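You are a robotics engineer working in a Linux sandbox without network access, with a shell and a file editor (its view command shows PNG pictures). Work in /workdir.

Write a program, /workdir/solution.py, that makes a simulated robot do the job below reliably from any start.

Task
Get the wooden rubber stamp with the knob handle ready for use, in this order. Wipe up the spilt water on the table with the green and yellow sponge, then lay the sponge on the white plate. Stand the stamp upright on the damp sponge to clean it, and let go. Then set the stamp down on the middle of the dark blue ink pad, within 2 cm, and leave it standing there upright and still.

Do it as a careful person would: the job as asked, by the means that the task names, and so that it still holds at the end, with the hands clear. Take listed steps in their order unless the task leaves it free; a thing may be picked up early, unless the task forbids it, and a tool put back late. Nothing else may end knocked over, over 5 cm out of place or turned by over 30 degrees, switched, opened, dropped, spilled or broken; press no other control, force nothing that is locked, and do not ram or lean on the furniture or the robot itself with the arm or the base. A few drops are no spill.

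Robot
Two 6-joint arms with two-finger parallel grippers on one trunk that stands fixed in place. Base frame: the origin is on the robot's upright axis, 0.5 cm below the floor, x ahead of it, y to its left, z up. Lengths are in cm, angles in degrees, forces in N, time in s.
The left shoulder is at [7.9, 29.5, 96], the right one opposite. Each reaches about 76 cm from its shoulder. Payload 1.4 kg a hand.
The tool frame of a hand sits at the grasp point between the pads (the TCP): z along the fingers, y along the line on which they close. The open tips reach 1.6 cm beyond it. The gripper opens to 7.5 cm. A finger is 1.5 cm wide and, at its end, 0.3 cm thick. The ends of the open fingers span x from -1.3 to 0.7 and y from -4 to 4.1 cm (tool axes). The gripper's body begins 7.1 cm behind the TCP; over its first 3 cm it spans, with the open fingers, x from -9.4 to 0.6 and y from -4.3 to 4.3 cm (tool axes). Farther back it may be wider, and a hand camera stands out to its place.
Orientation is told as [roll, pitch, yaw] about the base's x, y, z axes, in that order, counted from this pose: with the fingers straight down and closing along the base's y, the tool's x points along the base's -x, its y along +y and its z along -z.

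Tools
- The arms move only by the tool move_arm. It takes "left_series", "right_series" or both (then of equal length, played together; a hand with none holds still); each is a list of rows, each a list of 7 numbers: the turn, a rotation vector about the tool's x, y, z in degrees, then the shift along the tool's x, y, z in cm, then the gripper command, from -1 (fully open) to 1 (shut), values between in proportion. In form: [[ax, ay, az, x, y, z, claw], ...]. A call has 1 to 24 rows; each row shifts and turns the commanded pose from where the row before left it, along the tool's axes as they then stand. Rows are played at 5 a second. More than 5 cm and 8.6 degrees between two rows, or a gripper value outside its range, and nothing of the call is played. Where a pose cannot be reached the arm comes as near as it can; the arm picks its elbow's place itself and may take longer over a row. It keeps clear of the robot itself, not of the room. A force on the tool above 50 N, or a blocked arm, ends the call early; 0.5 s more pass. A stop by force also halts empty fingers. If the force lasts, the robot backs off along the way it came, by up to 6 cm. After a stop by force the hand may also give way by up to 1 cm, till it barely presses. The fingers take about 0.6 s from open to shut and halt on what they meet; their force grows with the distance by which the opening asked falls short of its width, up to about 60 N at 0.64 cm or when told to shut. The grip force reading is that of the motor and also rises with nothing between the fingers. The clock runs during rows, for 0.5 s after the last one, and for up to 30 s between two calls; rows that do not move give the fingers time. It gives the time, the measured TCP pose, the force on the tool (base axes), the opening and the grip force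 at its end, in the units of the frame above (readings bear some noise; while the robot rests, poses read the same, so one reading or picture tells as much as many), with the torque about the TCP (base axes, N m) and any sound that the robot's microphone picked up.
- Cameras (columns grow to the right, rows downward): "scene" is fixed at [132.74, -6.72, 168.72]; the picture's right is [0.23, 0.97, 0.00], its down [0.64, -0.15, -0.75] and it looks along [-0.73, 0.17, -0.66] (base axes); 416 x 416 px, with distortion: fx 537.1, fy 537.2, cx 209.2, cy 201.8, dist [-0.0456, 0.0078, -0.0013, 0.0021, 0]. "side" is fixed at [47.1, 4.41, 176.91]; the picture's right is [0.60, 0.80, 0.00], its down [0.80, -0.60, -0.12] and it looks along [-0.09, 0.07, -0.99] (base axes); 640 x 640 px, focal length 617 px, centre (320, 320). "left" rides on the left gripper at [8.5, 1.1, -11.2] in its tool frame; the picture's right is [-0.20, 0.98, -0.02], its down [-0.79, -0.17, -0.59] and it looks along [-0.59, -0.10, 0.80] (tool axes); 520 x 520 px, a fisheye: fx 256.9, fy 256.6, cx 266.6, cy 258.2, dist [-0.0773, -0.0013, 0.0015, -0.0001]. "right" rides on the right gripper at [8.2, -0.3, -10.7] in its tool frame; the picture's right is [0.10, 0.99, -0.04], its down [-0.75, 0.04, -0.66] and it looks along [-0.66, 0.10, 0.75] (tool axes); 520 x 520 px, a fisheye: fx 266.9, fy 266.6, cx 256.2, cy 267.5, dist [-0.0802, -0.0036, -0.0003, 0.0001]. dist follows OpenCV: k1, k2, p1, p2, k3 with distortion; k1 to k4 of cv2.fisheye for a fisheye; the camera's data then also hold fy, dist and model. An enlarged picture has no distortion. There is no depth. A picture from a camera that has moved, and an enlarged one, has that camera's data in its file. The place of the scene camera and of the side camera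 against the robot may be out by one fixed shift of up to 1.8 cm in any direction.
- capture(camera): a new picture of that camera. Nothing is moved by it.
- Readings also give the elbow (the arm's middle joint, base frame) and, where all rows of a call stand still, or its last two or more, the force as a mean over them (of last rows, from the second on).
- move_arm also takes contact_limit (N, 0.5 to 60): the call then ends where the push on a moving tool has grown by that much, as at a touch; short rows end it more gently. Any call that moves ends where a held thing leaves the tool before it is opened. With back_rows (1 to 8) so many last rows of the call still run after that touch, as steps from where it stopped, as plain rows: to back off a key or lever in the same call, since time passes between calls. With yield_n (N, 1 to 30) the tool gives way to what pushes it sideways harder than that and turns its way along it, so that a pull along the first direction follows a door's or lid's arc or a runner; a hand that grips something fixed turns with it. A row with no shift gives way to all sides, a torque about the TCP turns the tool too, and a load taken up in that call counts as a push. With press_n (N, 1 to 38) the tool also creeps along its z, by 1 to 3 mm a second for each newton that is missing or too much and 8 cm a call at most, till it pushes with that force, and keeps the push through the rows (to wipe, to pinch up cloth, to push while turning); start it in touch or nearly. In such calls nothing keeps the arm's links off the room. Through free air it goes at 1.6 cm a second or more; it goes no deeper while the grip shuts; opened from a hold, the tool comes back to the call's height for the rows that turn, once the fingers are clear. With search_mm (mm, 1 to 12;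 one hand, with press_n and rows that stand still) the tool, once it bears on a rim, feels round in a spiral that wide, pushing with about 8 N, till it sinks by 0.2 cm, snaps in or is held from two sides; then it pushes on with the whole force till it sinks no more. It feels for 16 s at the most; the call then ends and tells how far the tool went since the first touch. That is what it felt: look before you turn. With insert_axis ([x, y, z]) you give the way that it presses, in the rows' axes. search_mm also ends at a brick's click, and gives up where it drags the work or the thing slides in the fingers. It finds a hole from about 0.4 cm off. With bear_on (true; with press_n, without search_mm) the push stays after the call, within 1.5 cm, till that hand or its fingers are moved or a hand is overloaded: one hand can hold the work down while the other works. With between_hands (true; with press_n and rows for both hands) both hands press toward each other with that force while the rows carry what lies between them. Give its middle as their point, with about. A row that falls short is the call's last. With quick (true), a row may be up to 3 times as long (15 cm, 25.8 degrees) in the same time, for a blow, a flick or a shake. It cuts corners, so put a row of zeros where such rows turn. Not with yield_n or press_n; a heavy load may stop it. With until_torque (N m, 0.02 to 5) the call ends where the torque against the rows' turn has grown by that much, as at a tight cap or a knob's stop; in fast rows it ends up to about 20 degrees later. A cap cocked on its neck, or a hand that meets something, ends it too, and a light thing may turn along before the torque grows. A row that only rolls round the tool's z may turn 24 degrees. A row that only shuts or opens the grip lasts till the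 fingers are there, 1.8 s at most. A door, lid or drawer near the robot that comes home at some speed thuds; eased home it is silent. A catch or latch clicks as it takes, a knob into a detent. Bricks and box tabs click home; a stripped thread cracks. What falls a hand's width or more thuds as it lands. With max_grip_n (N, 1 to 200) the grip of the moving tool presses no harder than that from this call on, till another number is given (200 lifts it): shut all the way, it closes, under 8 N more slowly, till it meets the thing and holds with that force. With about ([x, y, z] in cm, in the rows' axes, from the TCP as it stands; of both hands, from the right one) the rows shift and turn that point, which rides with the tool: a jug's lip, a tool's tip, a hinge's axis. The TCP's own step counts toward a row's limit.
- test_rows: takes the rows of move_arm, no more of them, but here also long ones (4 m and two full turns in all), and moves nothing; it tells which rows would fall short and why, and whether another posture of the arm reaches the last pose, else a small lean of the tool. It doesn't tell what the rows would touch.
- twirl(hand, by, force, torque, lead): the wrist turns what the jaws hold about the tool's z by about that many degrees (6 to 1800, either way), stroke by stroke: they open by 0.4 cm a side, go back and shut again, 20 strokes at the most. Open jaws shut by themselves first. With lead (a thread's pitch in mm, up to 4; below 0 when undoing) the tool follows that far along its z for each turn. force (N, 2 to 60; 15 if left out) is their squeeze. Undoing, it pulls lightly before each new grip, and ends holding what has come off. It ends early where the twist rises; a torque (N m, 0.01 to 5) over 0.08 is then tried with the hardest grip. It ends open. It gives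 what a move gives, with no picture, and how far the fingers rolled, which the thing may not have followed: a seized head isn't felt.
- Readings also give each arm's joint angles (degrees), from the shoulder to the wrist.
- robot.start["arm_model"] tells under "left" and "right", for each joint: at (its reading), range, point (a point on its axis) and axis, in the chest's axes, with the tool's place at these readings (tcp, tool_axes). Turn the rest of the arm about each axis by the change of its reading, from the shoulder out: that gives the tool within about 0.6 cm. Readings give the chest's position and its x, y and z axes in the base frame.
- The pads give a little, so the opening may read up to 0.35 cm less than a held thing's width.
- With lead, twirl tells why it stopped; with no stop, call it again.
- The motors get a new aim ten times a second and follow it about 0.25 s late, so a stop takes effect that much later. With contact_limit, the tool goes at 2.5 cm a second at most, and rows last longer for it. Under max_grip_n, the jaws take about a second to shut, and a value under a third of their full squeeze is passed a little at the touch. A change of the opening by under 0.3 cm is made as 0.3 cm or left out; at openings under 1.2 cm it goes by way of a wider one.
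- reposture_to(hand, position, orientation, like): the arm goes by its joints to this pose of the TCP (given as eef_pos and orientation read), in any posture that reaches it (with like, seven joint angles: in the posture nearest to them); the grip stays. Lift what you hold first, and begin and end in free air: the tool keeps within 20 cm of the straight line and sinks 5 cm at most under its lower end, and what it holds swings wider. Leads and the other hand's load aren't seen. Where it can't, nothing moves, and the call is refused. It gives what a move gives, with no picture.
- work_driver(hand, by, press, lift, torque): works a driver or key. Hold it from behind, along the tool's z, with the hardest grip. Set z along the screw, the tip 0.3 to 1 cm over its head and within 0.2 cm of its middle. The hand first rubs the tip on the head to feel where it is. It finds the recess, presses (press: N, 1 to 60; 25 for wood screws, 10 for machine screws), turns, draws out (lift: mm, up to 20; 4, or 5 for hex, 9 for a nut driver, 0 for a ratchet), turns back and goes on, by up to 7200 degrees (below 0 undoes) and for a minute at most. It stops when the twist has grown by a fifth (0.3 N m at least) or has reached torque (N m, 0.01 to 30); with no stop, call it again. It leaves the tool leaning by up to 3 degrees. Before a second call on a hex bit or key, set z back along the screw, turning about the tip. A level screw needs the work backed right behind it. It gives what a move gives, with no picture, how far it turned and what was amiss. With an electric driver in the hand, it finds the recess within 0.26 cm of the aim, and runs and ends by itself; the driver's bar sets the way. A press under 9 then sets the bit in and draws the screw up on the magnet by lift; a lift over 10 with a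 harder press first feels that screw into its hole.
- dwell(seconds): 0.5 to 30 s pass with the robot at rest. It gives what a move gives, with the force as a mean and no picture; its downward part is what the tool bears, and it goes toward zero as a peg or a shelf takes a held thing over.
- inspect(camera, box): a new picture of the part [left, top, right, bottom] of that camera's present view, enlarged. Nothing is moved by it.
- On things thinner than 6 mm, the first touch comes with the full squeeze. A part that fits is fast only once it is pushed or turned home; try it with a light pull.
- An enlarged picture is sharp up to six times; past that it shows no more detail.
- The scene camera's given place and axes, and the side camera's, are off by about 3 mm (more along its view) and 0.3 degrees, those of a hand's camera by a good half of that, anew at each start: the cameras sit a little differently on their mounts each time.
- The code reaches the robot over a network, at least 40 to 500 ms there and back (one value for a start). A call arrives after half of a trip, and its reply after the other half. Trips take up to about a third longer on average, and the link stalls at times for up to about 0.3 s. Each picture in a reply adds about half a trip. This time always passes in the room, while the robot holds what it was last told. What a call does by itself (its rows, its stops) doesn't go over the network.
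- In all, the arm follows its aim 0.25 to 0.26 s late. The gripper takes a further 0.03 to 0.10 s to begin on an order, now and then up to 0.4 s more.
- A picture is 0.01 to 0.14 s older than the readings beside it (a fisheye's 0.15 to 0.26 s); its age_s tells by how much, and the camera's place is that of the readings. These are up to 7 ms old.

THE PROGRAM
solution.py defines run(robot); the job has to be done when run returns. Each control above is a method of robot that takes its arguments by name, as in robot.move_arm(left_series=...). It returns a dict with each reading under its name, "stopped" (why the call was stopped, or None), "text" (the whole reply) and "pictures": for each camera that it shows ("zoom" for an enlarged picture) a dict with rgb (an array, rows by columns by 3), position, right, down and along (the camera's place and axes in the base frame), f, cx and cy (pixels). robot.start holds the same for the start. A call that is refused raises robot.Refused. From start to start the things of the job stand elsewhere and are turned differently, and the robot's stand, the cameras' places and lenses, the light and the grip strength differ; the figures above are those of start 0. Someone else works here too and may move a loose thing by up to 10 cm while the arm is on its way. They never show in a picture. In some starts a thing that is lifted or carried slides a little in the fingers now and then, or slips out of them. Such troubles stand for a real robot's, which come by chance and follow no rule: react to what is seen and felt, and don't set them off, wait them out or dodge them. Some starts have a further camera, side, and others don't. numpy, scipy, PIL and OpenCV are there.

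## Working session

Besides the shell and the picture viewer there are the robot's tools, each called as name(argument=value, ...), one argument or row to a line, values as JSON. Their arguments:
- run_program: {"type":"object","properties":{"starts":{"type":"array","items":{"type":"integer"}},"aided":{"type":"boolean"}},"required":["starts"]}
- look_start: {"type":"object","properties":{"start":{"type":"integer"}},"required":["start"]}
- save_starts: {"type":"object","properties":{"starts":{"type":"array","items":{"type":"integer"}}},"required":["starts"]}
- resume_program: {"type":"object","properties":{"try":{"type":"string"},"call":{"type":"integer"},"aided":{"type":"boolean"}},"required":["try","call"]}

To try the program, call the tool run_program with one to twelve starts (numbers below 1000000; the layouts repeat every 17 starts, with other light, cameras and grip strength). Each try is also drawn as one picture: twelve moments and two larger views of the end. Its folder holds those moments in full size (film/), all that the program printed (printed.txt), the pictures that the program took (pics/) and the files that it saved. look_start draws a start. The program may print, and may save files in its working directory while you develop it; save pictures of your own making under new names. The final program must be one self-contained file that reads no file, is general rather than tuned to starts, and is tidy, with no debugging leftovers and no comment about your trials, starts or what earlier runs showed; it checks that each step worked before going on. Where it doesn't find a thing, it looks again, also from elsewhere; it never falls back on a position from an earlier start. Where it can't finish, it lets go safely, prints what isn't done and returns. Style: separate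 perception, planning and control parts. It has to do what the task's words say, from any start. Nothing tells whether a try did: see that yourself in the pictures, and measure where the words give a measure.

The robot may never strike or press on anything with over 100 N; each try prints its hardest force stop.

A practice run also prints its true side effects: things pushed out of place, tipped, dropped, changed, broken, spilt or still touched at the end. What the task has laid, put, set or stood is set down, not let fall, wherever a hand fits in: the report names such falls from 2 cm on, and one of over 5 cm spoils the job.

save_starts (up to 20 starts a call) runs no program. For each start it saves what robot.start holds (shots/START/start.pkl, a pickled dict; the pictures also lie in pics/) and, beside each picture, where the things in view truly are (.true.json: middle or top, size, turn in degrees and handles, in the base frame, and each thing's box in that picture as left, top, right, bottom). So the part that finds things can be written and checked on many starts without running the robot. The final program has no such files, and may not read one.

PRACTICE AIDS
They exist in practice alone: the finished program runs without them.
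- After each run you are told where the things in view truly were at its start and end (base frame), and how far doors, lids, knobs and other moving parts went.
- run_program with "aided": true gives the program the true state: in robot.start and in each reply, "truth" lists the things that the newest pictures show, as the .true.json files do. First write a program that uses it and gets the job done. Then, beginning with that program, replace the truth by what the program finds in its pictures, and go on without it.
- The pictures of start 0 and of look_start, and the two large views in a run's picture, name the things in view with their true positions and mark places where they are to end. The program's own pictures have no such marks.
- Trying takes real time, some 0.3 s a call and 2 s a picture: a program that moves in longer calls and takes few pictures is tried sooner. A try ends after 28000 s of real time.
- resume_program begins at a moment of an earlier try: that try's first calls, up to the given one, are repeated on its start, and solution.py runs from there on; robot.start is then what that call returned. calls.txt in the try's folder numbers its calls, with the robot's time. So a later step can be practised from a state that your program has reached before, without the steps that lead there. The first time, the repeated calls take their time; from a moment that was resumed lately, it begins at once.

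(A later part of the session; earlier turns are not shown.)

```bash
cd /workdir && cat src/14_pictures.py
```

```text
# ----------------------------------------------------------------------------
# Perception: pictures and colours
# ----------------------------------------------------------------------------

# A tone is (light, red, blue): logarithms of a colour, taken against the table's colour.
TONE = np.array([[1 / 3, 1 / 3, 1 / 3], [1, -1, 0], [-0.5, -0.5, 1]], np.float32)

# For each colour: the test on a tone, and how the tone changes on entering it.
COLOURS = {
    "green": (lambda light, red, blue: red < -0.25, (-0.2, -1, 0)),
    "yellow": (lambda light, red, blue: (blue < -0.28) & (abs(red - 0.04) < 0.15), (0, 0, -1)),
    "navy": (lambda light, red, blue: (blue > 0.3) & (light < -0.4), (-0.5, 0, 0.7)),
    "brown": (lambda light, red, blue: (red > 0.12) & (red > -0.3 * blue) & (light < -0.15),
              (-0.3, 1.5, -0.3)),
    "dark": (lambda light, red, blue: (light < -0.6) & (red > -0.05), (-1, 0, 0)),
    "white": (lambda light, red, blue: (blue > 0.05) & (light > -0.6), (1.5, 0, 3)),
}


def has_colour(colour, tone):
    return COLOURS[colour][0](*np.moveaxis(tone, -1, 0))


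def blur(image, sigma):
    return cv2.GaussianBlur(np.float32(image), (0, 0), sigma)


def disc(radius):
    return cv2.getStructuringElement(cv2.MORPH_ELLIPSE, (2 * int(round(radius)) + 1,) * 2)


def doubt(shift=0, swing=0, growth=0, lever=(0, 0, 0), axes=np.eye(3)):
    """Columns of likely changes: shift, rotation vector and relative growth.

    The swing is about these axes, through a pivot from which the origin lies at lever.
    """
    columns = np.diag(np.r_[np.ones(3) * shift, 0, 0, 0, growth])
    columns[3:6, 3:6] = axes * swing
    columns[:3, 3:6] = np.cross(np.radians(columns[3:6, 3:6]), lever).T
    return columns[:, columns.any(0)]


class Estimate:
    """An uncertain pose and size, in the base frame or relative to a parent."""

    def __init__(self, pose, spread=doubt(), parent=None):
        self.scale = 1.0
        self.reset(pose, spread, parent)

    def reset(self, pose, spread=doubt(), parent=None):
        self.prior, self.size, self.spread, self.parent = pose, self.scale, spread, parent
        self.local = pose
        self.drift = np.zeros(spread.shape[1])
        self.variance = np.eye(len(self.drift))

    def nudge(self, step):
        self.drift = self.drift + step
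        change = self.spread @ self.drift
        self.local = frame(self.prior[:3, 3] + change[:3], turn(change[3:6]) @ self.prior[:3, :3])
        self.scale = self.size * (1 + change[6])

    @property
    def pose(self):
        return self.parent.pose @ self.local if self.parent else self.local

    @property
    def place(self):
        return self.pose[:3, 3]

    def chain(self):
        return [self] + (self.parent.chain() if self.parent else [])


class Thing(Estimate):
    """One of the job's things.

    known: it has been found; sure: its pose was confirmed, and no picture since is against it.
    """

    def __init__(self, name):
        super().__init__(np.eye(4))
        self.name, self.parts = name, SHAPES[name]
        self.points = np.vstack([part.points for part in self.parts])
        self.middle = UP * (PLATE_WELL if name == "plate" else self.points[:, 2].max()) / 2
        self.known = self.sure = False

    @property
    def centre(self):
        return apply(self.pose, self.middle)

    @property
    def top(self):
        """The middle of the surface on which it bears other things."""
        return self.centre + self.middle

    @property
    def lowest(self):
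        return apply(self.pose, self.points)[:, 2].min()

    @property
    def fallen(self):
        return self.name == "stamp" and tilt_of(self.pose) > 35

    def settled(self, pose, ground):
        """The stable pose, on level ground at that height, that is nearest to this one."""
        ups = [pose[:3, :3] @ turn(stance)[2] for stance in STANCES[self.name]]
        axes = turn_onto(max(ups, key=lambda up: up[2]), UP) @ pose[:3, :3]
        place = apply(pose, self.middle) - axes @ self.middle
        return frame([*place[:2], ground - (self.points @ axes[2]).min()], axes)

    def rests_on(self, point, radius):
        """Whether it stands level on that point, its middle within the radius."""
        tilt = tilt_of(self.pose)
        return ((tilt < 10 if self.name == "stamp" else abs(wrap(tilt, 180)) < 10)
                and abs(self.lowest - point[2]) < 1.0
                and np.linalg.norm((self.centre - point)[:2]) < radius)


def camera_pose(data):
    axes = np.column_stack([data["right"], data["down"], data["along"]])
    return frame(data["position"], Rotation.from_matrix(axes).as_matrix())


class Picture:
    """A picture with its lens and the estimate of its camera's pose."""

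    def __init__(self, data, camera, wood=None):
        self.rgb = np.float32(data["rgb"])
        self.camera, self.wood = camera, wood
        self.focal = np.array([data["f"], data.get("fy", data["f"])])
        self.centre = np.array([data["cx"], data["cy"]]) - 0.5
        self.fisheye = data.get("model") == "fisheye"
        self.dist = np.asarray(data.get("dist", np.zeros(5)), float)

    @property
    def eye(self):
        return self.camera.place

    def pixels(self, points):
        x, y, z = np.moveaxis(apply(inverse(self.camera.pose), points), -1, 0)
        if self.fisheye:
            radius = np.maximum(np.hypot(x, y), 1e-9)
            angle = np.arctan2(radius, z)
            gain = angle * np.polyval([*self.dist[3::-1], 1], np.minimum(angle, 1.25) ** 2) / radius
            flat = [x * gain, y * gain]
        else:
            x, y = x / np.maximum(z, 0.1), y / np.maximum(z, 0.1)
            square = np.minimum(x * x + y * y, 1.5)
            k1, k2, p1, p2, k3 = self.dist
            gain = np.polyval([k3, k2, k1, 1], square) + 2 * (p1 * y + p2 * x)
            flat = [x * gain + p2 * square, y * gain + p1 * square]
        return np.stack(flat, -1) * self.focal + self.centre

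    def rays(self, pixels):
        """Directions in the camera's axes."""
        flat = (np.reshape(pixels, (-1, 1, 2)) - self.centre) / self.focal
        lens = cv2.fisheye if self.fisheye else cv2
        flat = lens.undistortPoints(flat, np.eye(3), self.dist)[:, 0]
        return unit(np.column_stack([flat, np.ones(len(flat))]))

    def covers(self, pixels):
        size = np.array(self.rgb.shape[1::-1])
        inside = np.all((pixels > 1) & (pixels < size - 2), -1)
        if self.fisheye:
            inside &= np.linalg.norm(pixels - self.centre, axis=-1) < 0.47 * size[0]
        return inside

    def colours(self, pixels, sigma=0):
        """The colours at a two-dimensional array of pixels."""
        return cv2.remap(blur(self.rgb, sigma) if sigma else self.rgb, np.float32(pixels), None,
                         cv2.INTER_LINEAR, borderMode=cv2.BORDER_REPLICATE)

    def tones(self, colours):
        return np.log((colours + 6) / (self.wood + 6)) @ TONE.T

    def density(self, point):
        """Pixels to a cm at that point."""
        return self.focal[0] / np.linalg.norm(point - self.eye)

    def learn_wood(self, points):
        """Takes the table's colour from points that mostly lie on bare table."""
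        pixels = self.pixels(points)
        pixels = pixels[self.covers(pixels)]
        colours = self.colours(pixels[None])[0] if len(pixels) > 20 else self.rgb.reshape(-1, 3)
        colours = colours[colours.sum(1) >= 0.6 * np.percentile(colours.sum(1), 85)]
        blue = np.log(colours + 6) @ TONE[2]
        self.wood = np.median(colours[blue <= np.percentile(blue, 25) + 0.05], 0)


class Chart:
    """A level grid of square cells; rows run along x and columns along y."""

    def __init__(self, low, high, cell):
        self.low, self.cell = np.array(low[:2], float), cell
        axes = [np.arange(a, b, cell) for a, b in zip(low[:2], high[:2])]
        self.places = np.stack(np.meshgrid(*axes, indexing="ij"), -1)

    def points(self, z):
        return np.dstack([self.places, np.full(self.places.shape[:2], z)])

    def tones(self, picture, z):
        """The picture laid onto the plane at height z, and which cells it covers."""
        points = self.points(z)
        pixels = picture.pixels(points)
        sigma = 0.25 * self.cell * picture.density(points.mean((0, 1)))
        return picture.tones(picture.colours(pixels, sigma)), picture.covers(pixels)

    def read(self, layer, points):
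        cells = np.round((np.asarray(points)[..., :2] - self.low) / self.cell).astype(int)
        cells = np.clip(cells, 0, np.array(layer.shape[:2]) - 1)
        return layer[cells[..., 0], cells[..., 1]]


# ----------------------------------------------------------------------------
# Perception: outlines and fitting
# ----------------------------------------------------------------------------

class Edges:
    """The pieces of a thing's outline found in one picture.

    screens are (solid, pose, margin) that may hide it; reach is the search range in cm.
    """

    def __init__(self, picture, thing, screens, reach):
        self.picture, self.thing = picture, thing
        pose, eye = thing.pose, picture.eye
        self.density = picture.density(pose[:3, 3])
        own_eye = apply(inverse(pose), eye) / thing.scale
        points, normals = [np.zeros((0, 3))], [np.zeros((0, 3))]
        self.expected = 0
        for part in thing.parts:
            marks, ways = part.outline(own_eye, 0.3 if thing.name == "stamp" else 0.6)
            places = apply(pose, marks * thing.scale)
            shown = picture.covers(picture.pixels(places))
            for other in thing.parts:
                if other is not part and part.colour != "green":
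                    shown &= ~other.hides(own_eye, 2 * marks - own_eye, 0.15)
            # The dark knob shows no edge against the dark robot behind it, either.
            behind = places + 30 * (part.colour == "dark") * unit(places - eye)
            for solid, where, margin in screens:
                back = inverse(where)
                shown &= ~solid.hides(apply(back, eye), apply(back, behind), margin)
            self.expected += shown.sum()
            if shown.any():
                middle = apply(pose, part.points.mean(0) * thing.scale)
                found, planes = self._search(places[shown], ways[shown] @ pose[:3, :3].T,
                                             middle, part.colour, reach)
                points.append(marks[shown][found])
                normals.append(planes[found])
        self.points, self.normals = np.vstack(points), np.vstack(normals)
        self.noise = np.hypot(0.03, 0.35 / self.density)

    def _search(self, places, ways, middle, colour, reach):
        """Looks across the outline for the edge; gives the planes through it and the eye."""
        picture = self.picture
        pixels = picture.pixels(places)
        along = unit(picture.pixels(places + 0.05 * ways) - pixels)
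        out = along[:, ::-1] * [1, -1]
        out *= np.sign(np.sum(out * (pixels - picture.pixels(middle)), 1))[:, None]
        step = max(0.6, self.density / 30)
        count = int(max(reach * self.density, 2.5) / step) + 4
        offsets = np.arange(-count, count + 1) * step
        line = pixels[:, None] + out[:, None] * offsets[:, None]
        colours = np.mean([picture.colours(line + k * step * along[:, None])
                           for k in (-1.5, 0, 1.5)], 0)
        tones = picture.tones(colours)
        level = tones @ COLOURS[colour][1]
        rise = level[:, 2:-6] - level[:, 6:-2]
        nearness = 1 - 0.4 * abs(offsets[4:-4]) / offsets[-5]
        inside = has_colour(colour, tones)
        best = np.argmax(rise * nearness * inside[:, :-8] * np.where(inside[:, 8:], 0.3, 1), 1)
        rows = np.arange(len(best))
        window = colours[rows[:, None], best[:, None] + np.arange(9)]
        contrast = window[:, 0] - window[:, -1]
        share = (np.einsum("nkc,nc->nk", window - window[:, -1:], contrast)
                 / (np.sum(contrast ** 2, 1)[:, None] + 1))
        edge = pixels + out * (offsets[best] + (share.clip(0, 1).sum(1) - 0.5) * step)[:, None]
        found = ((level[rows, best] - level[rows, best + 8] > 0.2)
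                 & inside[rows, best] & picture.covers(edge)
                 & (best > 0) & (best < rise.shape[1] - 1))
        return found, unit(np.cross(picture.rays(edge), picture.rays(edge + along)))

    def misses(self):
        """How far, in cm, the model's outline lies from each edge."""
        view = inverse(self.picture.camera.pose) @ self.thing.pose
        return np.sum(apply(view, self.points * self.thing.scale) * self.normals, 1)

    def matched(self):
        return int(np.sum(abs(self.misses()) < 0.06 + 2 * self.noise))


def agreement(edges):
    """The share of the outline in view that lies on edges in the pictures."""
    return sum(e.matched() for e in edges) / (sum(e.expected for e in edges) + 8)


def confirmed(edges):
    return bool(agreement(edges) > 0.45 and sum(e.matched() for e in edges) >= 25)


def adjust(edges, nodes, slack):
    """Moves the nodes so that the outlines fit the edges: a robust Gauss-Newton step."""
    edges = [e for e in edges if len(e.points) > 3]
    if not edges or not nodes:
        return
    misses = [e.misses() for e in edges]
    slopes = []
    for node in nodes:
        moves = [node in e.thing.chain() + e.picture.camera.chain() for e in edges]
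        for step in 1e-3 * np.eye(len(node.drift)):
            node.nudge(step)
            slopes.append(np.concatenate([1e3 * (e.misses() - old) if moved else 0 * old
                                          for e, old, moved in zip(edges, misses, moves)]))
            node.nudge(-step)
    slopes, misses = np.array(slopes), np.concatenate(misses)
    noise = np.concatenate([np.full(len(e.points), e.noise) for e in edges])
    drift = np.concatenate([node.drift for node in nodes])
    step = np.zeros(len(drift))
    for width in (slack, slack / 2, slack / 4, slack / 8):
        outlying = (misses + step @ slopes) / (1.5 * noise + width)
        weighted = slopes / ((2 * noise) ** 2 * (1 + outlying ** 2))
        variance = np.linalg.inv(weighted @ slopes.T + np.eye(len(step)))
        step = -variance @ (weighted @ misses + drift)
    first = 0
    for node in nodes:
        own = slice(first, first + len(node.drift))
        node.nudge(step[own])
        node.variance, first = variance[own, own], own.stop
```

```bash
cd /workdir && cat src/16_world.py
```

```text
# ----------------------------------------------------------------------------
# Perception: the arms, the things and the table
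# ----------------------------------------------------------------------------

SIDES = ("left", "right")
FINGERS_DOWN = np.diag([-1.0, 1.0, -1.0])
ZONE = Chart((10, -65), (95, 65), 0.5)
WORK_AREA = np.linalg.norm(ZONE.places - (50, 0), axis=-1) < 47  # in front of the robot

# For each thing: its telling colour, that colour's height, and a radius that the colour
# fills and one that it stays within.
MARKS = {"plate": ("white", 1.9, 8.3, 9.5), "pad": ("navy", 1.0, 4.7, 6.5),
         "sponge": ("green", 3.0, 4.4, 6.2), "stamp": ("brown", 1.6, 2.4, 4.5)}

# What each thing may rest on, besides the table.
BEARERS = {"plate": (), "pad": (), "sponge": ("plate", "pad"), "stamp": ("plate", "pad", "sponge")}


class Arm:
    """What is known of an arm. Its readings are off by joint offsets and a shift of its base;
    both are learnt from the hand camera."""

    FIRST_DOUBT = np.array([1.0, 1.5, 1.5, 2.5, 2.5, 2.5, 1.0, 1.0, 1.0])
    FRESH_DOUBT = np.array([0.1, 0.15, 0.2, 0.35, 0.35, 0.35, 0.08, 0.08, 0.1])

    def __init__(self, side, start):
        self.side = side
        chest = frame(start["chest position"], np.transpose(start["chest axes"]))
        self.kinematics = Kinematics(start["arm_model"][side], chest)
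        self.error = np.zeros(9)
        self.hand = Estimate(np.eye(4))
        self.take_readings(start)
        mount = inverse(self.read_pose) @ camera_pose(start["pictures"][side])
        self.camera = Estimate(mount, parent=self.hand)
        self.housing = apply(mount, grid((-1.2, 1.2), (-1.2, 1.2), (-2.3, 0)))
        # At the start the TCP is within about a centimetre of its reading.
        variance, slopes = np.diag(self.FIRST_DOUBT ** 2), self._slopes()[:3]
        gain = variance @ slopes.T @ np.linalg.inv(slopes @ variance @ slopes.T + np.eye(3))
        self.variance = variance - gain @ slopes @ variance

    def take_readings(self, reply):
        def own(name):
            return np.array(reply[f"{self.side}_{name}"], float)

        axes = Rotation.from_euler("xyz", own("orientation"), degrees=True).as_matrix()
        self.read_pose = frame(own("eef_pos"), axes @ FINGERS_DOWN)
        self.angles = own("joint angles")[Kinematics.JOINTS]
        self.opening = float(own("opening"))
        self.squeeze = float(own("finger_force"))
        self.hand.reset(self.pose_at(self.angles))

    def pose_at(self, angles):
        return frame(self.error[6:]) @ self.kinematics.forward(angles + self.error[:6])[0]

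    def solve(self, poses):
        """Joint readings that bring the hand to these true poses, and the degrees to spare."""
        return self.kinematics.solve(frame(-self.error[6:]) @ np.asarray(poses), self.error[:6])

    def spine(self, angles):
        """Points along the arm, from its foot to the wrist's outer motor."""
        _, places, axes = self.kinematics.forward(angles + self.error[:6])
        crossing = places[5] + axes[5] * ((places[4] - places[5]) @ axes[5])
        motor = crossing + 6 * unit(places[4] - crossing)
        crank = places[2] + 4.5 * unit(np.cross(places[3] - places[2], axes[1]))
        points = [places[0] - 5 * UP, places[1], places[2], crank, places[3], crossing, motor]
        return np.array(points) + self.error[6:]

    def screens(self, angles, with_camera=True):
        pose, spine = self.pose_at(angles), self.spine(angles)
        screens = [(link_shape(a, b, 5.3), np.eye(4), 0.3) for a, b in zip(spine, spine[1:])]
        if with_camera:
            stalk = Solid(self.housing, grid([-2], (-0.5, 0.5), (-12.5, -11.5)))
            screens += [(solid, pose, 0.6) for solid in self.gripper() + [stalk]]
        return screens

    def gripper(self):
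        return gripper_shape(round(max(self.opening, 0), 1))

    def _slopes(self):
        """How the hand's place and turn change with each error."""
        pose, places, axes = self.kinematics.forward(self.angles + self.error[:6])
        return np.block([[np.radians(np.cross(axes, pose[:3, 3] - places)).T, np.eye(3)],
                         [axes.T, np.zeros((3, 3))]])

    def loosen(self):
        self.variance = self.variance + np.diag(self.FRESH_DOUBT ** 2)
        slopes = self._slopes()
        spread = np.linalg.cholesky(slopes @ self.variance @ slopes.T)
        self.hand.reset(self.pose_at(self.angles), np.vstack([spread, np.zeros(6)]))

    def learn(self):
        gain = self.variance @ self._slopes().T @ np.linalg.inv(self.hand.spread[:6]).T
        self.error = self.error + gain @ self.hand.drift
        self.variance = self.variance - gain @ (np.eye(6) - self.hand.variance) @ gain.T
        self.hand.reset(self.pose_at(self.angles))

    @property
    def calibrated(self):
        slopes = self._slopes()[3:]
        return np.trace(slopes @ self.variance @ slopes.T) < 2.0


class World:
    """Where everything is, kept up to date from pictures."""

    def __init__(self, start):
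        self.arms = {side: Arm(side, start) for side in SIDES}
        self.cameras = {name: self.arms[name].camera if name in SIDES
                        else Estimate(camera_pose(data))
                        for name, data in start["pictures"].items()}
        self.fixed = [name for name in self.cameras if name not in SIDES]
        self.things = {name: Thing(name) for name in MARKS}
        self.table = TABLE_HEIGHT
        self.bare = np.linalg.norm(ZONE.places - (50, 0), axis=-1) < 25
        self.clutter = np.full(self.bare.shape, 99.0)  # distance from what isn't bare table
        self.outside = np.zeros(self.bare.shape)  # distance from the area among the things
        self.cover = {}

    def picture(self, name, data, wood=None):
        picture = Picture(data, self.cameras[name], wood)
        if wood is None:
            picture.learn_wood(ZONE.points(self.table)[self.bare][::3])
        return picture

    def take_readings(self, reply):
        for arm in self.arms.values():
            arm.take_readings(reply)

    def standing(self):
        return [t for t in self.things.values() if t.known and t.parent is None]

    def robot_screens(self, picture):
        if picture not in self.cover:
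            self.cover[picture] = [(solid, np.eye(4), 1.0) for solid in TRUNK] + [
                screen for arm in self.arms.values()
                for screen in arm.screens(arm.angles, arm.camera is not picture.camera)]
        return self.cover[picture] + [
            (solid, arm.hand.pose, 0.3) for arm in self.arms.values()
            if arm.camera is picture.camera for solid in arm.gripper()]

    def screens(self, picture, thing=None, margin=0.25):
        """What may hide the thing, or the table, in this picture."""
        others = [t for t in self.things.values()
                  if t.known and t is not thing and (thing is None or t.name != "plate")]
        if thing is not None and thing.name == "stamp":
            others = [t for t in others if apply(t.pose, t.points)[:, 2].max() > thing.place[2] + 1]
        return self.robot_screens(picture) + [(part, t.pose, margin)
                                              for t in others for part in t.parts]

    def fit(self, pictures, things, nodes, reaches):
        """Adjusts the nodes over narrowing search ranges; gives the last edges."""
        for reach in reaches:
            edges = [Edges(p, t, self.screens(p, t), reach) for p in pictures for t in things]
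            adjust(edges, nodes, reach)
        return edges

    def ground(self, name, points):
        """The height of the highest surface under these points of a thing of that name."""
        height = self.table
        for other in self.standing():
            if other.name in BEARERS[name]:
                local = ((points - other.centre) * [1, 1, 0]) @ other.pose[:3, :2]
                norm = 2 if other.name == "plate" else np.inf
                if np.linalg.norm(local / other.points.max(0)[:2], norm, -1).min() < 1:
                    height = max(height, other.top[2])
        return height

    def stand(self, thing, pose):
        """Takes the thing to be resting at about this pose. On the bare table it can't lean."""
        ground = self.ground(thing.name, pose[:3, 3])
        flat = thing.settled(pose, ground)
        lean = 2 if thing.name == "sponge" else 8
        rise, slant = gap(pose, flat)
        propped = self.ground(thing.name, apply(pose, thing.points)) > self.table
        if propped and (rise > 0.5 or slant > 4 or tilt_of(pose) > 35):
            thing.reset(pose, doubt((1, 1, 0.3), (lean, lean, 15)))
        elif ground > self.table:
            thing.reset(flat, doubt((1, 1, 0.1), (lean / 2, lean / 2, 15)))
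        else:
            thing.reset(flat, doubt((1, 1, 0), (0, 0, 0 if thing.name == "plate" else 15),
                                    0 if thing.known else 0.02))

    def release(self, thing):
        """Takes the thing to have come to rest under where it was held, until it is seen."""
        fall = thing.lowest - self.ground(thing.name, thing.centre)
        self.stand(thing, shifted(thing.pose, -fall * UP))
        thing.sure = False

    def hold(self, thing, arm, local):
        """Takes the thing to be in the hand at about this pose."""
        flat_sided = thing.name == "sponge"
        swing, axes = ((0, 8, 2), local[:3, :3]) if flat_sided else ((6, 12, 6), np.eye(3))
        thing.reset(local, doubt((0.5, 0.15, 0.5), swing, lever=local[:3, 3], axes=axes), arm.hand)

    def sightings(self, name, picture, area):
        """Up to three points at which the picture shows the thing's colour in the right size."""
        colour, height, inner, outer = MARKS[name]
        tones, covered = ZONE.tones(picture, self.table + height)
        mask = has_colour(colour, tones)
        if name == "sponge":
            mask |= has_colour("yellow", tones)
        if name == "stamp":
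            mask &= tones[..., 2] < -0.13
        span = np.arange(-outer - 1.5, outer + 1.6, ZONE.cell)
        radius = np.hypot(*np.meshgrid(span, span))
        core, rim = radius < inner, (radius > outer) & (radius < outer + 1.5)
        score = cv2.filter2D(np.float32(mask & covered), -1, core / core.sum() - rim / rim.sum())
        score[distance_from(area) * ZONE.cell > 6] = 0
        points = ZONE.points(self.table + height)
        for _ in range(3):
            best = np.unravel_index(score.argmax(), score.shape)
            if score[best] < 0.25:
                return
            yield points[best]
            score[np.linalg.norm(points - points[best], axis=-1) < outer] = 0

    def guesses(self, thing, picture, stances, area):
        """Resting poses of the thing in that area that would explain the sightings in a picture."""
        levels = {self.table} | {t.top[2] for t in self.standing() if t.name != "stamp"}
        mark = thing.parts[0].points.mean(0)
        for sighting in self.sightings(thing.name, picture, area):
            ray = sighting - picture.eye
            for height in levels:
                point = sighting + ray * (height - self.table) / ray[2]
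                if abs(self.ground(thing.name, point) - height) > 0.01 or not ZONE.read(area, point):
                    continue
                for stance, yaw in product(stances, range(0, 180, 180 if thing.name == "plate" else 30)):
                    axes = turn([0, 0, yaw]) @ turn(stance)
                    lowest = (thing.points @ axes[2]).min()
                    yield frame([*(point - axes @ mark)[:2], height - lowest], axes)

    def search(self, thing, pictures, area, least=0):
        """Looks for a pose of the thing in that area with more than the least agreement."""
        former, size, trials = thing.pose, thing.scale, []
        proper, *others = STANCES[thing.name]
        for stances, picture in product(([proper], others), pictures):
            rough = []
            for guess in self.guesses(thing, picture, stances, area):
                thing.scale = size
                self.stand(thing, guess)
                edges = self.fit([picture], [thing], [thing], (1.6, 1.0, 0.5))
                rough.append((agreement(edges) * edges[0].matched(), thing.pose))
            for _, pose in sorted(rough, key=lambda trial: -trial[0])[:3]:
                thing.scale = size
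                self.stand(thing, pose)
                edges = self.fit(pictures, [thing], [thing], (1.0, 0.5, 0.3))
                if confirmed(edges) and agreement(edges) > least:
                    trials.append((agreement(edges), thing.pose, thing.scale))
            if any(trial[0] > 0.75 for trial in trials):
                break
        _, pose, thing.scale = max(trials, key=lambda trial: trial[0], default=(0, former, size))
        thing.known = thing.known or bool(trials)
        self.stand(thing, pose)
        return bool(trials)

    def follow(self, thing, pictures):
        """Finds a standing thing: where it was, or else round there, or at first anywhere."""
        if not thing.known:
            self.search(thing, pictures, WORK_AREA)
            return
        former = thing.pose
        distance = np.linalg.norm(ZONE.places - thing.centre[:2], axis=-1)
        self.stand(thing, former)
        edges = self.fit(pictures, [thing], [thing], (0.8, 0.4, 0.3))
        if not confirmed(edges):
            self.stand(thing, former)
            self.search(thing, pictures, (distance < 13) | (WORK_AREA & (self.clutter > 0)))
        elif agreement(edges) < 0.65:
            self.search(thing, pictures, distance < 8, agreement(edges))

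    def follow_held(self, thing, arm, pictures):
        """Finds how a held thing sits in the fingers, between which it may slide and swing."""
        former = thing.local
        trials = [(0.42, former)]
        swings = (0, 15, -15, 30, -30, 50, -50, 70, -70, 90, -90)
        for swing, slide in product(swings, (0, 1.3, 2.6) if thing.name == "stamp" else (0, 1.3)):
            change = frame(-slide * arm.hand.pose[2, :3], turn([0, swing, 0]))
            self.hold(thing, arm, change @ former)
            edges = self.fit(pictures, [thing], [thing], (1.2, 0.8, 0.5, 0.3))
            if confirmed(edges):
                surprise = np.dot(gap(thing.local, former), (0.015, 0.0015))
                trials.append((agreement(edges) - surprise, thing.local))
                if trials[-1][0] > (0.7 if thing.name == "stamp" else 0.55):
                    break
        self.hold(thing, arm, max(trials, key=lambda trial: trial[0])[1])

    def update(self, pictures):
        """Brings the things, and the hands whose pictures are given, up to date."""
        self.cover = {}
        fixed = [p for p in pictures if p.camera.parent is None]
        arms = [arm for arm in self.arms.values() if any(p.camera is arm.camera for p in pictures)]
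        loose = [t for t in self.things.values() if t.parent is None]
        for thing in loose:
            self.follow(thing, fixed)
        for arm in arms:
            self.align(arm, [p for p in pictures if p.camera is arm.camera])
        for thing in self.things.values():
            for arm in arms:
                if thing.parent is arm.hand:
                    self.follow_held(thing, arm, pictures)
            if arms and thing in loose:
                self.follow(thing, pictures)
        seen = []
        for thing in self.things.values():
            edges = self.fit(pictures, [thing], [], (0.3,)) if thing.known else []
            hidden = sum(e.expected for e in edges) < 50
            thing.sure = confirmed(edges) or (thing.sure and hidden)
            seen += [thing] * confirmed(edges)
        self.fit(pictures, seen, seen + [arm.hand for arm in arms], (0.4, 0.3))
        for arm in arms:
            arm.learn()

    def align(self, arm, pictures):
        """Finds the hand's true pose from the standing things in its own camera."""
        reaches = (1.0, 0.5, 0.3) if arm.calibrated else (3, 2, 1, 0.5, 0.3)
        arm.loosen()
        hand, trials = arm.hand, [(0, np.zeros(6))]
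        for swing in [(0, 0, 0), *product((-1.2, 1.2), repeat=3)]:
            hand.nudge(np.r_[0, 0, 0, swing] - hand.drift)
            edges = self.fit(pictures, self.standing(), [hand], reaches)
            trials.append((sum(e.matched() for e in edges if confirmed([e])), hand.drift))
            if agreement(edges) > 0.7:
                break
        hand.reset(hand.prior, hand.spread)
        hand.nudge(max(trials, key=lambda trial: trial[0])[1])

    def calibrate(self, pictures):
        """Settles the table's height, the things' sizes and the fixed cameras' poses."""
        self.cover = {}
        table = Estimate(frame(UP * TABLE_HEIGHT), doubt((0, 0, 1.2)))
        table.nudge((self.table - TABLE_HEIGHT) / 1.2)
        things, cameras = self.standing(), [self.cameras[name] for name in self.fixed]
        for camera in cameras:
            camera.reset(camera.pose, doubt(0.3, 0.2))
        for thing in things:
            size = thing.scale
            growth = 0.04 if thing.name == "plate" else 0.012
            thing.scale = 1.0
            thing.reset(level([*thing.place[:2], 0], yaw_of(thing.pose)),
                        doubt((2, 2, 0), (0, 0, 10), growth), table)
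            thing.nudge([0, 0, 0, (size - 1) / growth])
        self.fit(pictures, things, [table] + cameras + things, (1.5, 1.0, 0.5, 0.3, 0.2))
        self.table = table.place[2]
        for node in cameras + things:
            node.reset(node.pose)

    def marks(self, pictures, chart):
        """For each picture and cell: the table's tone against that of the wood around it.

        Cells that a picture doesn't show are masked.
        """
        points, layers = chart.points(self.table), []
        for picture in pictures:
            tones, shown = chart.tones(picture, self.table)
            shown &= unit(picture.eye - points)[..., 2] > 0.35
            for solid, pose, margin in self.screens(picture, margin=0.5):
                back = inverse(pose)
                shown[shown] = ~solid.hides(apply(back, picture.eye), apply(back, points[shown]),
                                            margin)
            tones = local_mean(tones, shown, 0.2 / chart.cell)
            wood = shown & (abs(tint(tones) + 0.02) < 0.1) & (tones[..., 0] > -0.9)
            for _ in range(3):
                excess = tones - local_mean(tones, wood, 3 / chart.cell)
                wood &= tint(excess) < 0.025
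            layers.append(np.where(shown[..., None], excess, np.nan))
        return np.ma.masked_invalid(layers)

    def map_table(self, pictures):
        """Finds the bare table round the things; gives the points of the spilt water on it."""
        layers = self.marks(pictures, ZONE)
        places = np.array([t.place[:2] for t in self.standing()])
        remoteness = np.linalg.norm(ZONE.places - places.mean(0), axis=-1)
        water = find_puddle(layers.mean(0), ZONE.cell, np.exp(-(remoteness / 50) ** 2))
        foreign = (abs(tint(layers)).min(0) > 0.07).filled(False) & ~grown(water, 3)
        self.clutter = distance_from(opened(foreign, 1)) * ZONE.cell
        corners = (np.vstack([places, ZONE.places[water]]) - ZONE.low)[:, ::-1] / ZONE.cell
        among = cv2.fillConvexPoly(np.zeros(water.shape, np.uint8), cv2.convexHull(np.int32(corners)), 1)
        self.outside = distance_from(among) * ZONE.cell
        self.bare = (self.outside < 14) & (self.clutter > 2) & ~water
        return ZONE.points(self.table)[water]

    def water_left(self, pictures, puddle):
        """The wet points in and round the former puddle, and which of its own points are shown."""
        chart = Chart(puddle.min(0) - 9, puddle.max(0) + 9, 0.25)
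        tints = tint(self.marks(pictures, chart))
        wet = (tints.mean(0) > 0.025) & (tints.min(0) > 0.01)
        points = chart.points(self.table)[opened(wet.filled(False), 1)]
        near = np.linalg.norm(points[:, None] - puddle, axis=-1).min(1) < 1.5
        return points[near], ~chart.read(np.ma.getmaskarray(wet), puddle)


def tint(tones):
    """Water makes the wood bluer and less red, whatever the light."""
    return tones[..., 2] - tones[..., 1]


def local_mean(values, valid, sigma):
    return blur(values * valid[..., None], sigma) / (blur(valid, sigma)[..., None] + 1e-3)


def grown(mask, radius):
    return cv2.dilate(np.uint8(mask), disc(radius)) > 0


def opened(mask, radius):
    """The mask without its parts that are narrower than that radius."""
    return cv2.morphologyEx(np.uint8(mask), cv2.MORPH_OPEN, disc(radius)) > 0


def distance_from(mask):
    return np.minimum(cv2.distanceTransform(np.uint8(mask == 0), cv2.DIST_L2, 5), 500)


def patches(values, thresholds, radius):
    """The connected areas, nowhere narrower than that radius, above each of the thresholds."""
    for threshold in thresholds:
        count, labels = cv2.connectedComponents(np.uint8(opened(values > threshold, radius)))
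        yield from (labels == label for label in range(1, count))


def find_puddle(excess, cell, likelihood):
    """The best even, roundish patch that is a little bluer than the wood all round it."""
    known, excess = ~np.ma.getmaskarray(excess)[..., 0], excess.filled(0)
    best, best_score = np.zeros(known.shape, bool), 0.15
    for patch in patches(tint(excess), (0.035, 0.02), 1 / cell):
        area = patch.sum() * cell ** 2
        if not 8 < area < 150:
            continue
        shore = grown(patch, 1.5 / cell) & ~grown(patch, 0.5 / cell)
        if known[shore].mean() < 0.5:
            continue
        tone = np.median(excess[patch], 0) - np.median(excess[shore & known], 0)
        contrast = tint(tone) - np.percentile(abs(tint(excess[shore & known])), 85)
        narrow, wide = np.sqrt(np.linalg.eigvalsh(np.cov(np.nonzero(patch))))
        unevenness = np.ptp(np.percentile(excess[patch][:, 0], [10, 90]))
        score = (min(contrast, 0.06) * min(area, 25) * known[shore].mean()
                 * likelihood[patch].mean() * np.exp(-(unevenness / 0.3) ** 4))
        if tint(tone) < 0.2 and -0.4 < tone[0] < 0.2 and wide < 2.5 * narrow and score > best_score:
            best, best_score = patch, score
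    return best
```

```bash
cd /workdir && cat src/30_planning.py
```

```text
# ----------------------------------------------------------------------------
# Planning
# ----------------------------------------------------------------------------

OPEN, NARROW = 7.5, 4.8  # the narrow opening fits round a fallen stamp between other things
HOVER = 2.5  # how high a held thing is carried over what lies below it
TIP_GAP = 0.8  # how far the fingertips stay above the sponge's underside
KNOB_IN_HAND = np.array([-0.6, 0.0, -0.3])
FINGERTIPS = grid((-1.3, 0.7), [0], [1.6])
RELAY_COST = 4.0  # of setting a thing down to take it anew
YAWS = np.arange(-180, 180, 10)
SPINS = np.array([level(0, yaw) for yaw in YAWS])


class Trouble(Exception):
    """A step can't be done."""


class Mishap(Trouble):
    """One try at a step went wrong; another may follow."""


class NoWay(Mishap):
    """No pose or path was found."""


def skin(points, spacing):
    """Points spread over the convex body with these corners."""
    hull = ConvexHull(points)
    shares = np.array([(a, b, 12 - a - b) for a in range(13) for b in range(13 - a)]) / 12
    spread = np.vstack([points, *(shares @ hull.points[hull.simplices])])
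    return spread[np.unique(np.floor(spread / spacing), axis=0, return_index=True)[1]]


def hand_skin(arm, opening):
    """Points spread over the hand, whose fingers' roots count as one block."""
    one, other, *roots, body, motor = (solid.points for solid in gripper_shape(round(opening, 1)))
    block = skin(np.vstack(roots), 2.5)
    return np.vstack([skin(one, 2), skin(other, 2), block[block[:, 2] > -5.5], *roots,
                      skin(body, 4.5), skin(motor, 4.5), arm.housing, grid((1, 4), [0], [-12])])


def box_distance(points, low, high):
    beyond = np.maximum(low - points, points - high)
    return np.linalg.norm(np.maximum(beyond, 0), axis=-1) + np.minimum(beyond.max(-1), 0)


def line_distance(points, a, b):
    share = np.clip(np.sum((points - a) * (b - a), -1) / np.sum((b - a) ** 2, -1), 0, 1)
    return np.linalg.norm(points - a - share[..., None] * (b - a), axis=-1)


def carried(poses, points):
    """The points as each of the poses carries them."""
    poses = np.asarray(poses)
    return points @ poses[:, :3, :3].transpose(0, 2, 1) + poses[:, None, :3, 3]


def tool_axes(yaw, tilt):
    """Fingers that lean from straight down by tilt, toward the direction yaw."""
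    return turn([0, 0, yaw]) @ turn([0, -tilt, 0]) @ FINGERS_DOWN


def backed_off(pose, distance):
    """The pose from which the open hand comes in, and to which it withdraws."""
    return shifted(pose, distance * unit(UP - 0.6 * pose[:3, 2]))


def pressing(arm, pose):
    """The aim with which the arm, the softer the farther it reaches, bears down with a few N."""
    reach = np.linalg.norm((pose[:3, 3] - arm.kinematics.base)[:2])
    return shifted(pose, -(0.9 + (reach / 55) ** 2) * UP)


def droop(load):
    """How much lower than thought a load may hang, if the pictures don't show how it is held."""
    return 0 if load.sure else 3.5


def lookout(arm, heading=-10, reach=15):
    """A pose high up from which the hand camera sees the table; by default the parking pose."""
    base = arm.kinematics.base + arm.error[6:]
    inward = -np.sign(base[1])
    return frame(base + turn([0, 0, inward * heading]) @ [reach, 0, 8],
                 tool_axes(inward * (heading + 25), 22))


def stances(thing):
    """Poses in which the thing may rest over the origin: its proper one and, last, its present."""
    flipped = thing.name == "sponge" and tilt_of(thing.pose) > 90
    turns = [turn([180 * flipped, 0, 0])]
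    if thing.fallen:
        turns.append(thing.pose[:3, :3])
    return [frame([*-(axes @ thing.middle)[:2], -(thing.points @ axes[2]).min()], axes)
            for axes in turns]


def grasps(thing, stance):
    """Grips (tool poses in the thing's frame) for that stance, and how little each is liked."""
    axis, knob = stance[:3, 2], apply(stance, UP * KNOB_HEIGHT)
    if thing.name == "sponge":
        choices = product((0, 180), (-12, 0, 10, 20, 28, 35, 40, 45), [0])
    elif axis[2] > 0.99:
        choices = product(YAWS, (0, 10, 20, 30, 38, 45, 50, 55, 60, 65), [0])
    else:
        headings = np.degrees(np.arctan2(axis[1], axis[0])) + np.array([0, 20, -20, 40, -40])
        choices = product([*headings, *headings + 180], range(-30, 51, 10), (0.8, 1.4))
    grips, dislike = [], []
    for yaw, tilt, shallowness in choices:
        axes = tool_axes(yaw, tilt)
        reach = -(FINGERTIPS @ axes[2]).min()
        if thing.name == "sponge":
            place = (TIP_GAP + reach) * UP
            dislike.append(((tilt - 8) / 25) ** 2)
        else:
            place = knob - axes @ KNOB_IN_HAND
            place[2] = max(place[2], knob[2] - 2 + shallowness + reach)
            slant = np.degrees(np.arccos(np.clip(-axes[:, 2] @ axis, -1, 1)))
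            askew = axes[:, 1] @ axis
            dislike.append(((slant - 15) / 30) ** 2 + 20 * askew ** 2 + 5 * shallowness)
        grips.append(inverse(stance) @ frame(place, axes))
    return np.array(grips), np.array(dislike)


class Planner:
    """Chooses poses and paths for one arm in the world as it now stands."""

    def __init__(self, world, arm):
        self.world, self.arm = world, arm
        self.other = next(other for other in world.arms.values() if other is not arm)
        self.open_hand = hand_skin(arm, OPEN)
        self.narrow_hand = hand_skin(arm, NARROW - 0.8)  # its fingers may brush what lies beside

    def room(self, points, ignore=None, parked=True):
        """The points' distance from the things, the shelf and the other arm, parked or as it is."""
        distances = [box_distance(points - self.arm.error[6:], *SHELF) - 0.7]
        for thing in self.world.standing():
            if thing is ignore:
                continue
            local = apply(inverse(thing.pose), points)
            if thing.name == "plate":
                beyond = np.hypot(local[..., 0], local[..., 1]) - PLATE_RADIUS * thing.scale
                above = local[..., 2] - np.interp(beyond, (-5, 0), (0, PLATE_HEIGHT))
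                distances.append(box_distance(np.stack([beyond, above], -1), -20, 0))
            else:
                distances += [box_distance(local, part.points.min(0), part.points.max(0))
                              for part in thing.parts]
        angles = self.other.solve([lookout(self.other)])[0][0] if parked else self.other.angles
        spine, local = self.other.spine(angles), apply(inverse(self.other.pose_at(angles)), points)
        distances += [line_distance(points, a, b) - 6 for a, b in zip(spine, spine[1:])]
        distances += [box_distance(local, *box) - 1 for box in HAND_BOXES]
        return np.min(distances, 0)

    def spare(self, poses):
        """The degrees left till a joint is at its end or the hand is too near the arm's root."""
        angles, spare = self.arm.solve(poses)
        near = (spare > -5) & (poses[:, 0, 3] < SHELF[1, 0] + 25)
        tools, places, _ = self.arm.kinematics.forward(angles[near])
        points, (foot, shoulder, elbow) = carried(tools, self.open_hand), places[:3, :, None]
        room = np.min([box_distance(points, *SHELF) - 2.2,
                       line_distance(points, foot - 5 * UP, shoulder) - 5.8,
                       line_distance(points, shoulder, elbow) - 4.5], (0, 2))
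        spare[near] = np.minimum(spare[near], 6 * room)
        return spare

    def strain(self, poses):
        """How awkward the poses are for the joints; infinite out of reach."""
        angles = self.arm.solve(poses)[0]
        spare = np.minimum(self.spare(poses), self.spare(frame(HOVER * UP) @ poses) + 1.5)
        cost = ((np.maximum(14 - spare, 0) / 6) ** 2 + ((angles[:, 4] - 90) / 35) ** 2
                + (angles[:, 5] / 90) ** 2)
        return np.where(spare > 3, cost, np.inf)

    def crowding(self, poses, points, ignore):
        """How near the poses bring these points to anything; infinite where they touch."""
        points = carried(poses, points)
        room = self.room(points, ignore).min(1)
        low = points[..., 2] < self.world.table + 4
        clutter = np.where(low, ZONE.read(self.world.clutter, points), 9).min(1)
        cost = np.interp(room, (0.4, 0.9, 1.5, 2.5), (12, 3, 1, 0), left=np.inf)
        return cost + np.maximum(1.5 - clutter, 0)

    def cost(self, poses, thing):
        """The cost of handling the thing with the tool in each of the poses."""
        poses = np.round(poses, 4)
        hand = self.narrow_hand if thing and thing.fallen else self.open_hand
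        distinct, back = np.unique(poses.reshape(-1, 4, 4), axis=0, return_inverse=True)
        cost = self.strain(distinct)
        height = carried(distinct, hand[hand[:, 2] < -3])[..., 2].min(1) - self.world.table
        cost += np.where(height > 0.8, np.maximum(2.5 - height, 0) ** 2, np.inf)
        fine = np.isfinite(cost)
        if fine.any():
            cost[fine] += self.crowding(distinct[fine], hand, thing)
        return cost[back.ravel()].reshape(poses.shape[:-2])

    def free_spot(self, thing):
        """A free place on the table that is handy for both arms."""
        points = ZONE.points(self.world.table)[::4, ::4].reshape(-1, 3)
        radius = np.linalg.norm(thing.points - thing.middle, axis=1).max()
        room = np.minimum(self.room(points, thing), ZONE.read(self.world.clutter, points))
        cost = (np.maximum(radius + 4 - room, 0) ** 2 + ZONE.read(self.world.outside, points)
                + np.maximum(SHELF[1, 0] + 15 - points[:, 0], 0))
        for arm in (self.arm, self.other):
            cost += ((np.linalg.norm((points - arm.kinematics.base)[:, :2], axis=1) - 44) / 6) ** 2
        return points[cost.argmin()]

    def strokes(self, sponge, grip, water):
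        """The best way to wipe: its cost, and the sponge's poses at the two ends of the stroke."""
        options, stance = [], stances(sponge)[0]
        for spin, way in product(SPINS[::2], (0, 1)):
            axes = spin[:3, :3]
            low, high = (water @ axes).min(0), (water @ axes).max(0)
            middle, half = axes @ (low + high) / 2, np.maximum((high - low) / 2, 2.5)
            missed = max(half[1 - way] + 1.3 - SPONGE_SIZE[1 - way] / 2, 0)
            for before, after in ((2, 2), (3, 0), (0, 3), (0, 0)):
                stroke = [frame(middle + reach * axes[:, way], axes) @ stance
                          for reach in (-half[way] - before, 0, half[way] + after)]
                options.append((stroke, 2.5 * missed + 0.3 * (4 - before - after)))
        poses, cost = map(np.array, zip(*options))
        cost = cost + self.cost(poses @ grip, sponge).max(1)
        fine = np.isfinite(cost)
        if fine.any():
            crowding = self.crowding(np.vstack(poses[fine]), skin(sponge.points, 2), sponge)
            cost[fine] += crowding.reshape(-1, 3).max(1)
        return cost.min(), poses[cost.argmin(), ::2]

    def grasping(self, thing, poses, stance, stops):
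        """The grips, and for each pose and grip the cost of taking the thing to its best stop."""
        grips, dislike = grasps(thing, stance)
        onward = self.placing(thing, grips, stops).min(1)
        return grips, dislike + onward + self.cost(poses[:, None] @ grips, thing)

    def placing(self, thing, grips, stops):
        """For each grip and stop: the cost of setting the thing down there, and of the rest."""
        return self.cost(stops.poses @ grips[:, None], thing) + stops.rest

    def grasp(self, thing, stops, work):
        """The cost of the best grip, with that of the work to be done with each, and that grip."""
        grips, (cost,) = self.grasping(thing, thing.pose[None], stances(thing)[-1], stops)
        cost += work + 0.3 * self.cost([backed_off(thing.pose @ grip, 4) for grip in grips], thing)
        return cost.min(), grips[cost.argmin()]

    def viewpoint(self, points, load):
        """The tool's pose from which the hand camera sees these points best."""
        screens = [(solid, np.eye(4)) for solid in self.arm.gripper()]
        posture = frame(15 * UP, tool_axes(0, 30))
        if load:
            screens += [(part, inverse(load.local)) for part in load.parts]
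            posture = frame(HOVER * UP) @ stances(load)[-1] @ inverse(load.local)
        places = np.vstack([ring(radius, self.world.table, 12) for radius in (3, 9, 13, 17)])
        places[:, :2] += points.mean(0)[:2]
        poses = np.vstack([frame(place) @ SPINS[::3] @ posture for place in places])
        camera, local = self.arm.camera.local, carried(np.linalg.inv(poses), points[::4])
        rays = unit(local - camera[:3, 3])
        shown = (rays @ camera[:3, 2] > 0.6) & (np.sum(rays * poses[:, None, 2, :3], -1) < -0.42)
        for solid, back in screens:
            shown[shown] = ~solid.hides(apply(back, camera[:3, 3]), apply(back, local[shown]), 0.7)
        cost = self.cost(poses, load) + 30 * (1 - shown.mean(1))
        if load:
            cost += self.crowding(poses @ load.local, skin(load.points, 2), load)
        if cost.min() > 30:
            raise NoWay(f"the {self.arm.side} hand can't get a view")
        return poses[cost.argmin()]

    def routes(self, goal, load=None):
        """Paths of true poses to the goal, round or over what stands in the way; the best first."""
        arm, start = self.arm, self.arm.hand.pose
        points = hand_skin(arm, arm.opening)
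        if load:
            hanging = shifted(load.local, -droop(load) * start[2, :3])
            points = np.vstack([points, apply(hanging, skin(load.points, 2))])
        change = arm.solve([goal])[0][0] - arm.angles
        way = goal[:3, 3] - start[:3, 3]
        count = int(max(np.linalg.norm(way) / 1.5, abs(change).max() / 4)) + 2
        shares = np.linspace(0, 1, count)[:, None]
        swept = arm.pose_at(arm.angles + shares * change)
        straight = start[:3, 3] + shares * way
        aside = np.sin(np.pi * shares) * unit(np.cross(UP, way))
        detours = [straight + bulge * aside for bulge in (0, 5, -5, 10, -10, 16, -16)]
        options = []
        for places in [swept[:, :3, 3]] + detours:
            path = swept.copy()
            path[:, :3, 3] = places
            lifts = self.lifts(path, points, load)
            if lifts is None:
                continue
            path[:, 2, 3] += lifts
            path = np.array([*between(start, path[0], 1), *path[1:], *between(path[-1], goal, 1)])
            spare = self.spare(path)
            if spare.min() < min(0.5, spare[0] - 0.5):
                continue
            cost = (np.linalg.norm(np.diff(path[:, :3, 3], axis=0), axis=1).sum()
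                    + (4 if load else 1) * lifts.max() + max(8 - spare.min(), 0))
            if load:
                cost += 0.5 * np.maximum(4 - ZONE.read(self.world.clutter, places), 0).sum()
            options.append((cost, path))
        return [path for _, path in sorted(options, key=lambda option: option[0])]

    def lifts(self, path, points, load):
        """How far to raise each pose of the path: an empty hand stays high, a load just clear."""
        points = carried(path, points)
        height = points[..., 2].min(1) - self.world.table
        room = self.room(points, parked=False).min(1)
        steps = np.arange(len(path))

        def demand(values, wanted):
            """What is wanted, less what the path's own ends lack of it."""
            return np.minimum(wanted, np.minimum(values[0] + 0.7 * steps, values[-1] + 0.7 * steps[::-1]))

        lifts = demand(height, HOVER if load else np.maximum(height, STAMP_HEIGHT + 1)) - height
        lifts[[0, -1]] = 0
        needed = demand(room, 2.0) - 0.01
        for _ in range(30):
            tight = self.room(points + lifts[:, None, None] * UP, parked=False).min(1) < needed
            if not tight.any():
                return np.max(lifts - 1.0 * abs(steps - steps[:, None]), 1)
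            lifts = lifts + 0.7 * tight
        return None


class Stops:
    """The poses in which a thing may be set down, with the cost of the rest of its way.

    Those on the support come first; the others lie on the table, to change the grip or hand.
    Without a support, the table is where the way ends.
    """

    def __init__(self, planners, thing, support):
        spot, proper = planners[0].free_spot(thing), stances(thing)[0]
        self.point = support.top if support else spot
        nearer = self.point - 0.8 * unit(self.point * [1, 1, 0])
        self.poses = np.vstack([frame(point) @ SPINS @ proper for point in (self.point, nearer)])
        self.rest = np.repeat([0.0, 3.0], len(SPINS))
        self.on_support = len(self.poses) if support else 0
        for stance in stances(thing):
            poses = frame(spot) @ SPINS @ stance
            rest = np.min([p.grasping(thing, poses, stance, self)[1] for p in planners], (0, 2))
            self.poses = np.vstack([self.poses, poses])
            self.rest = np.r_[self.rest, RELAY_COST + rest]
```

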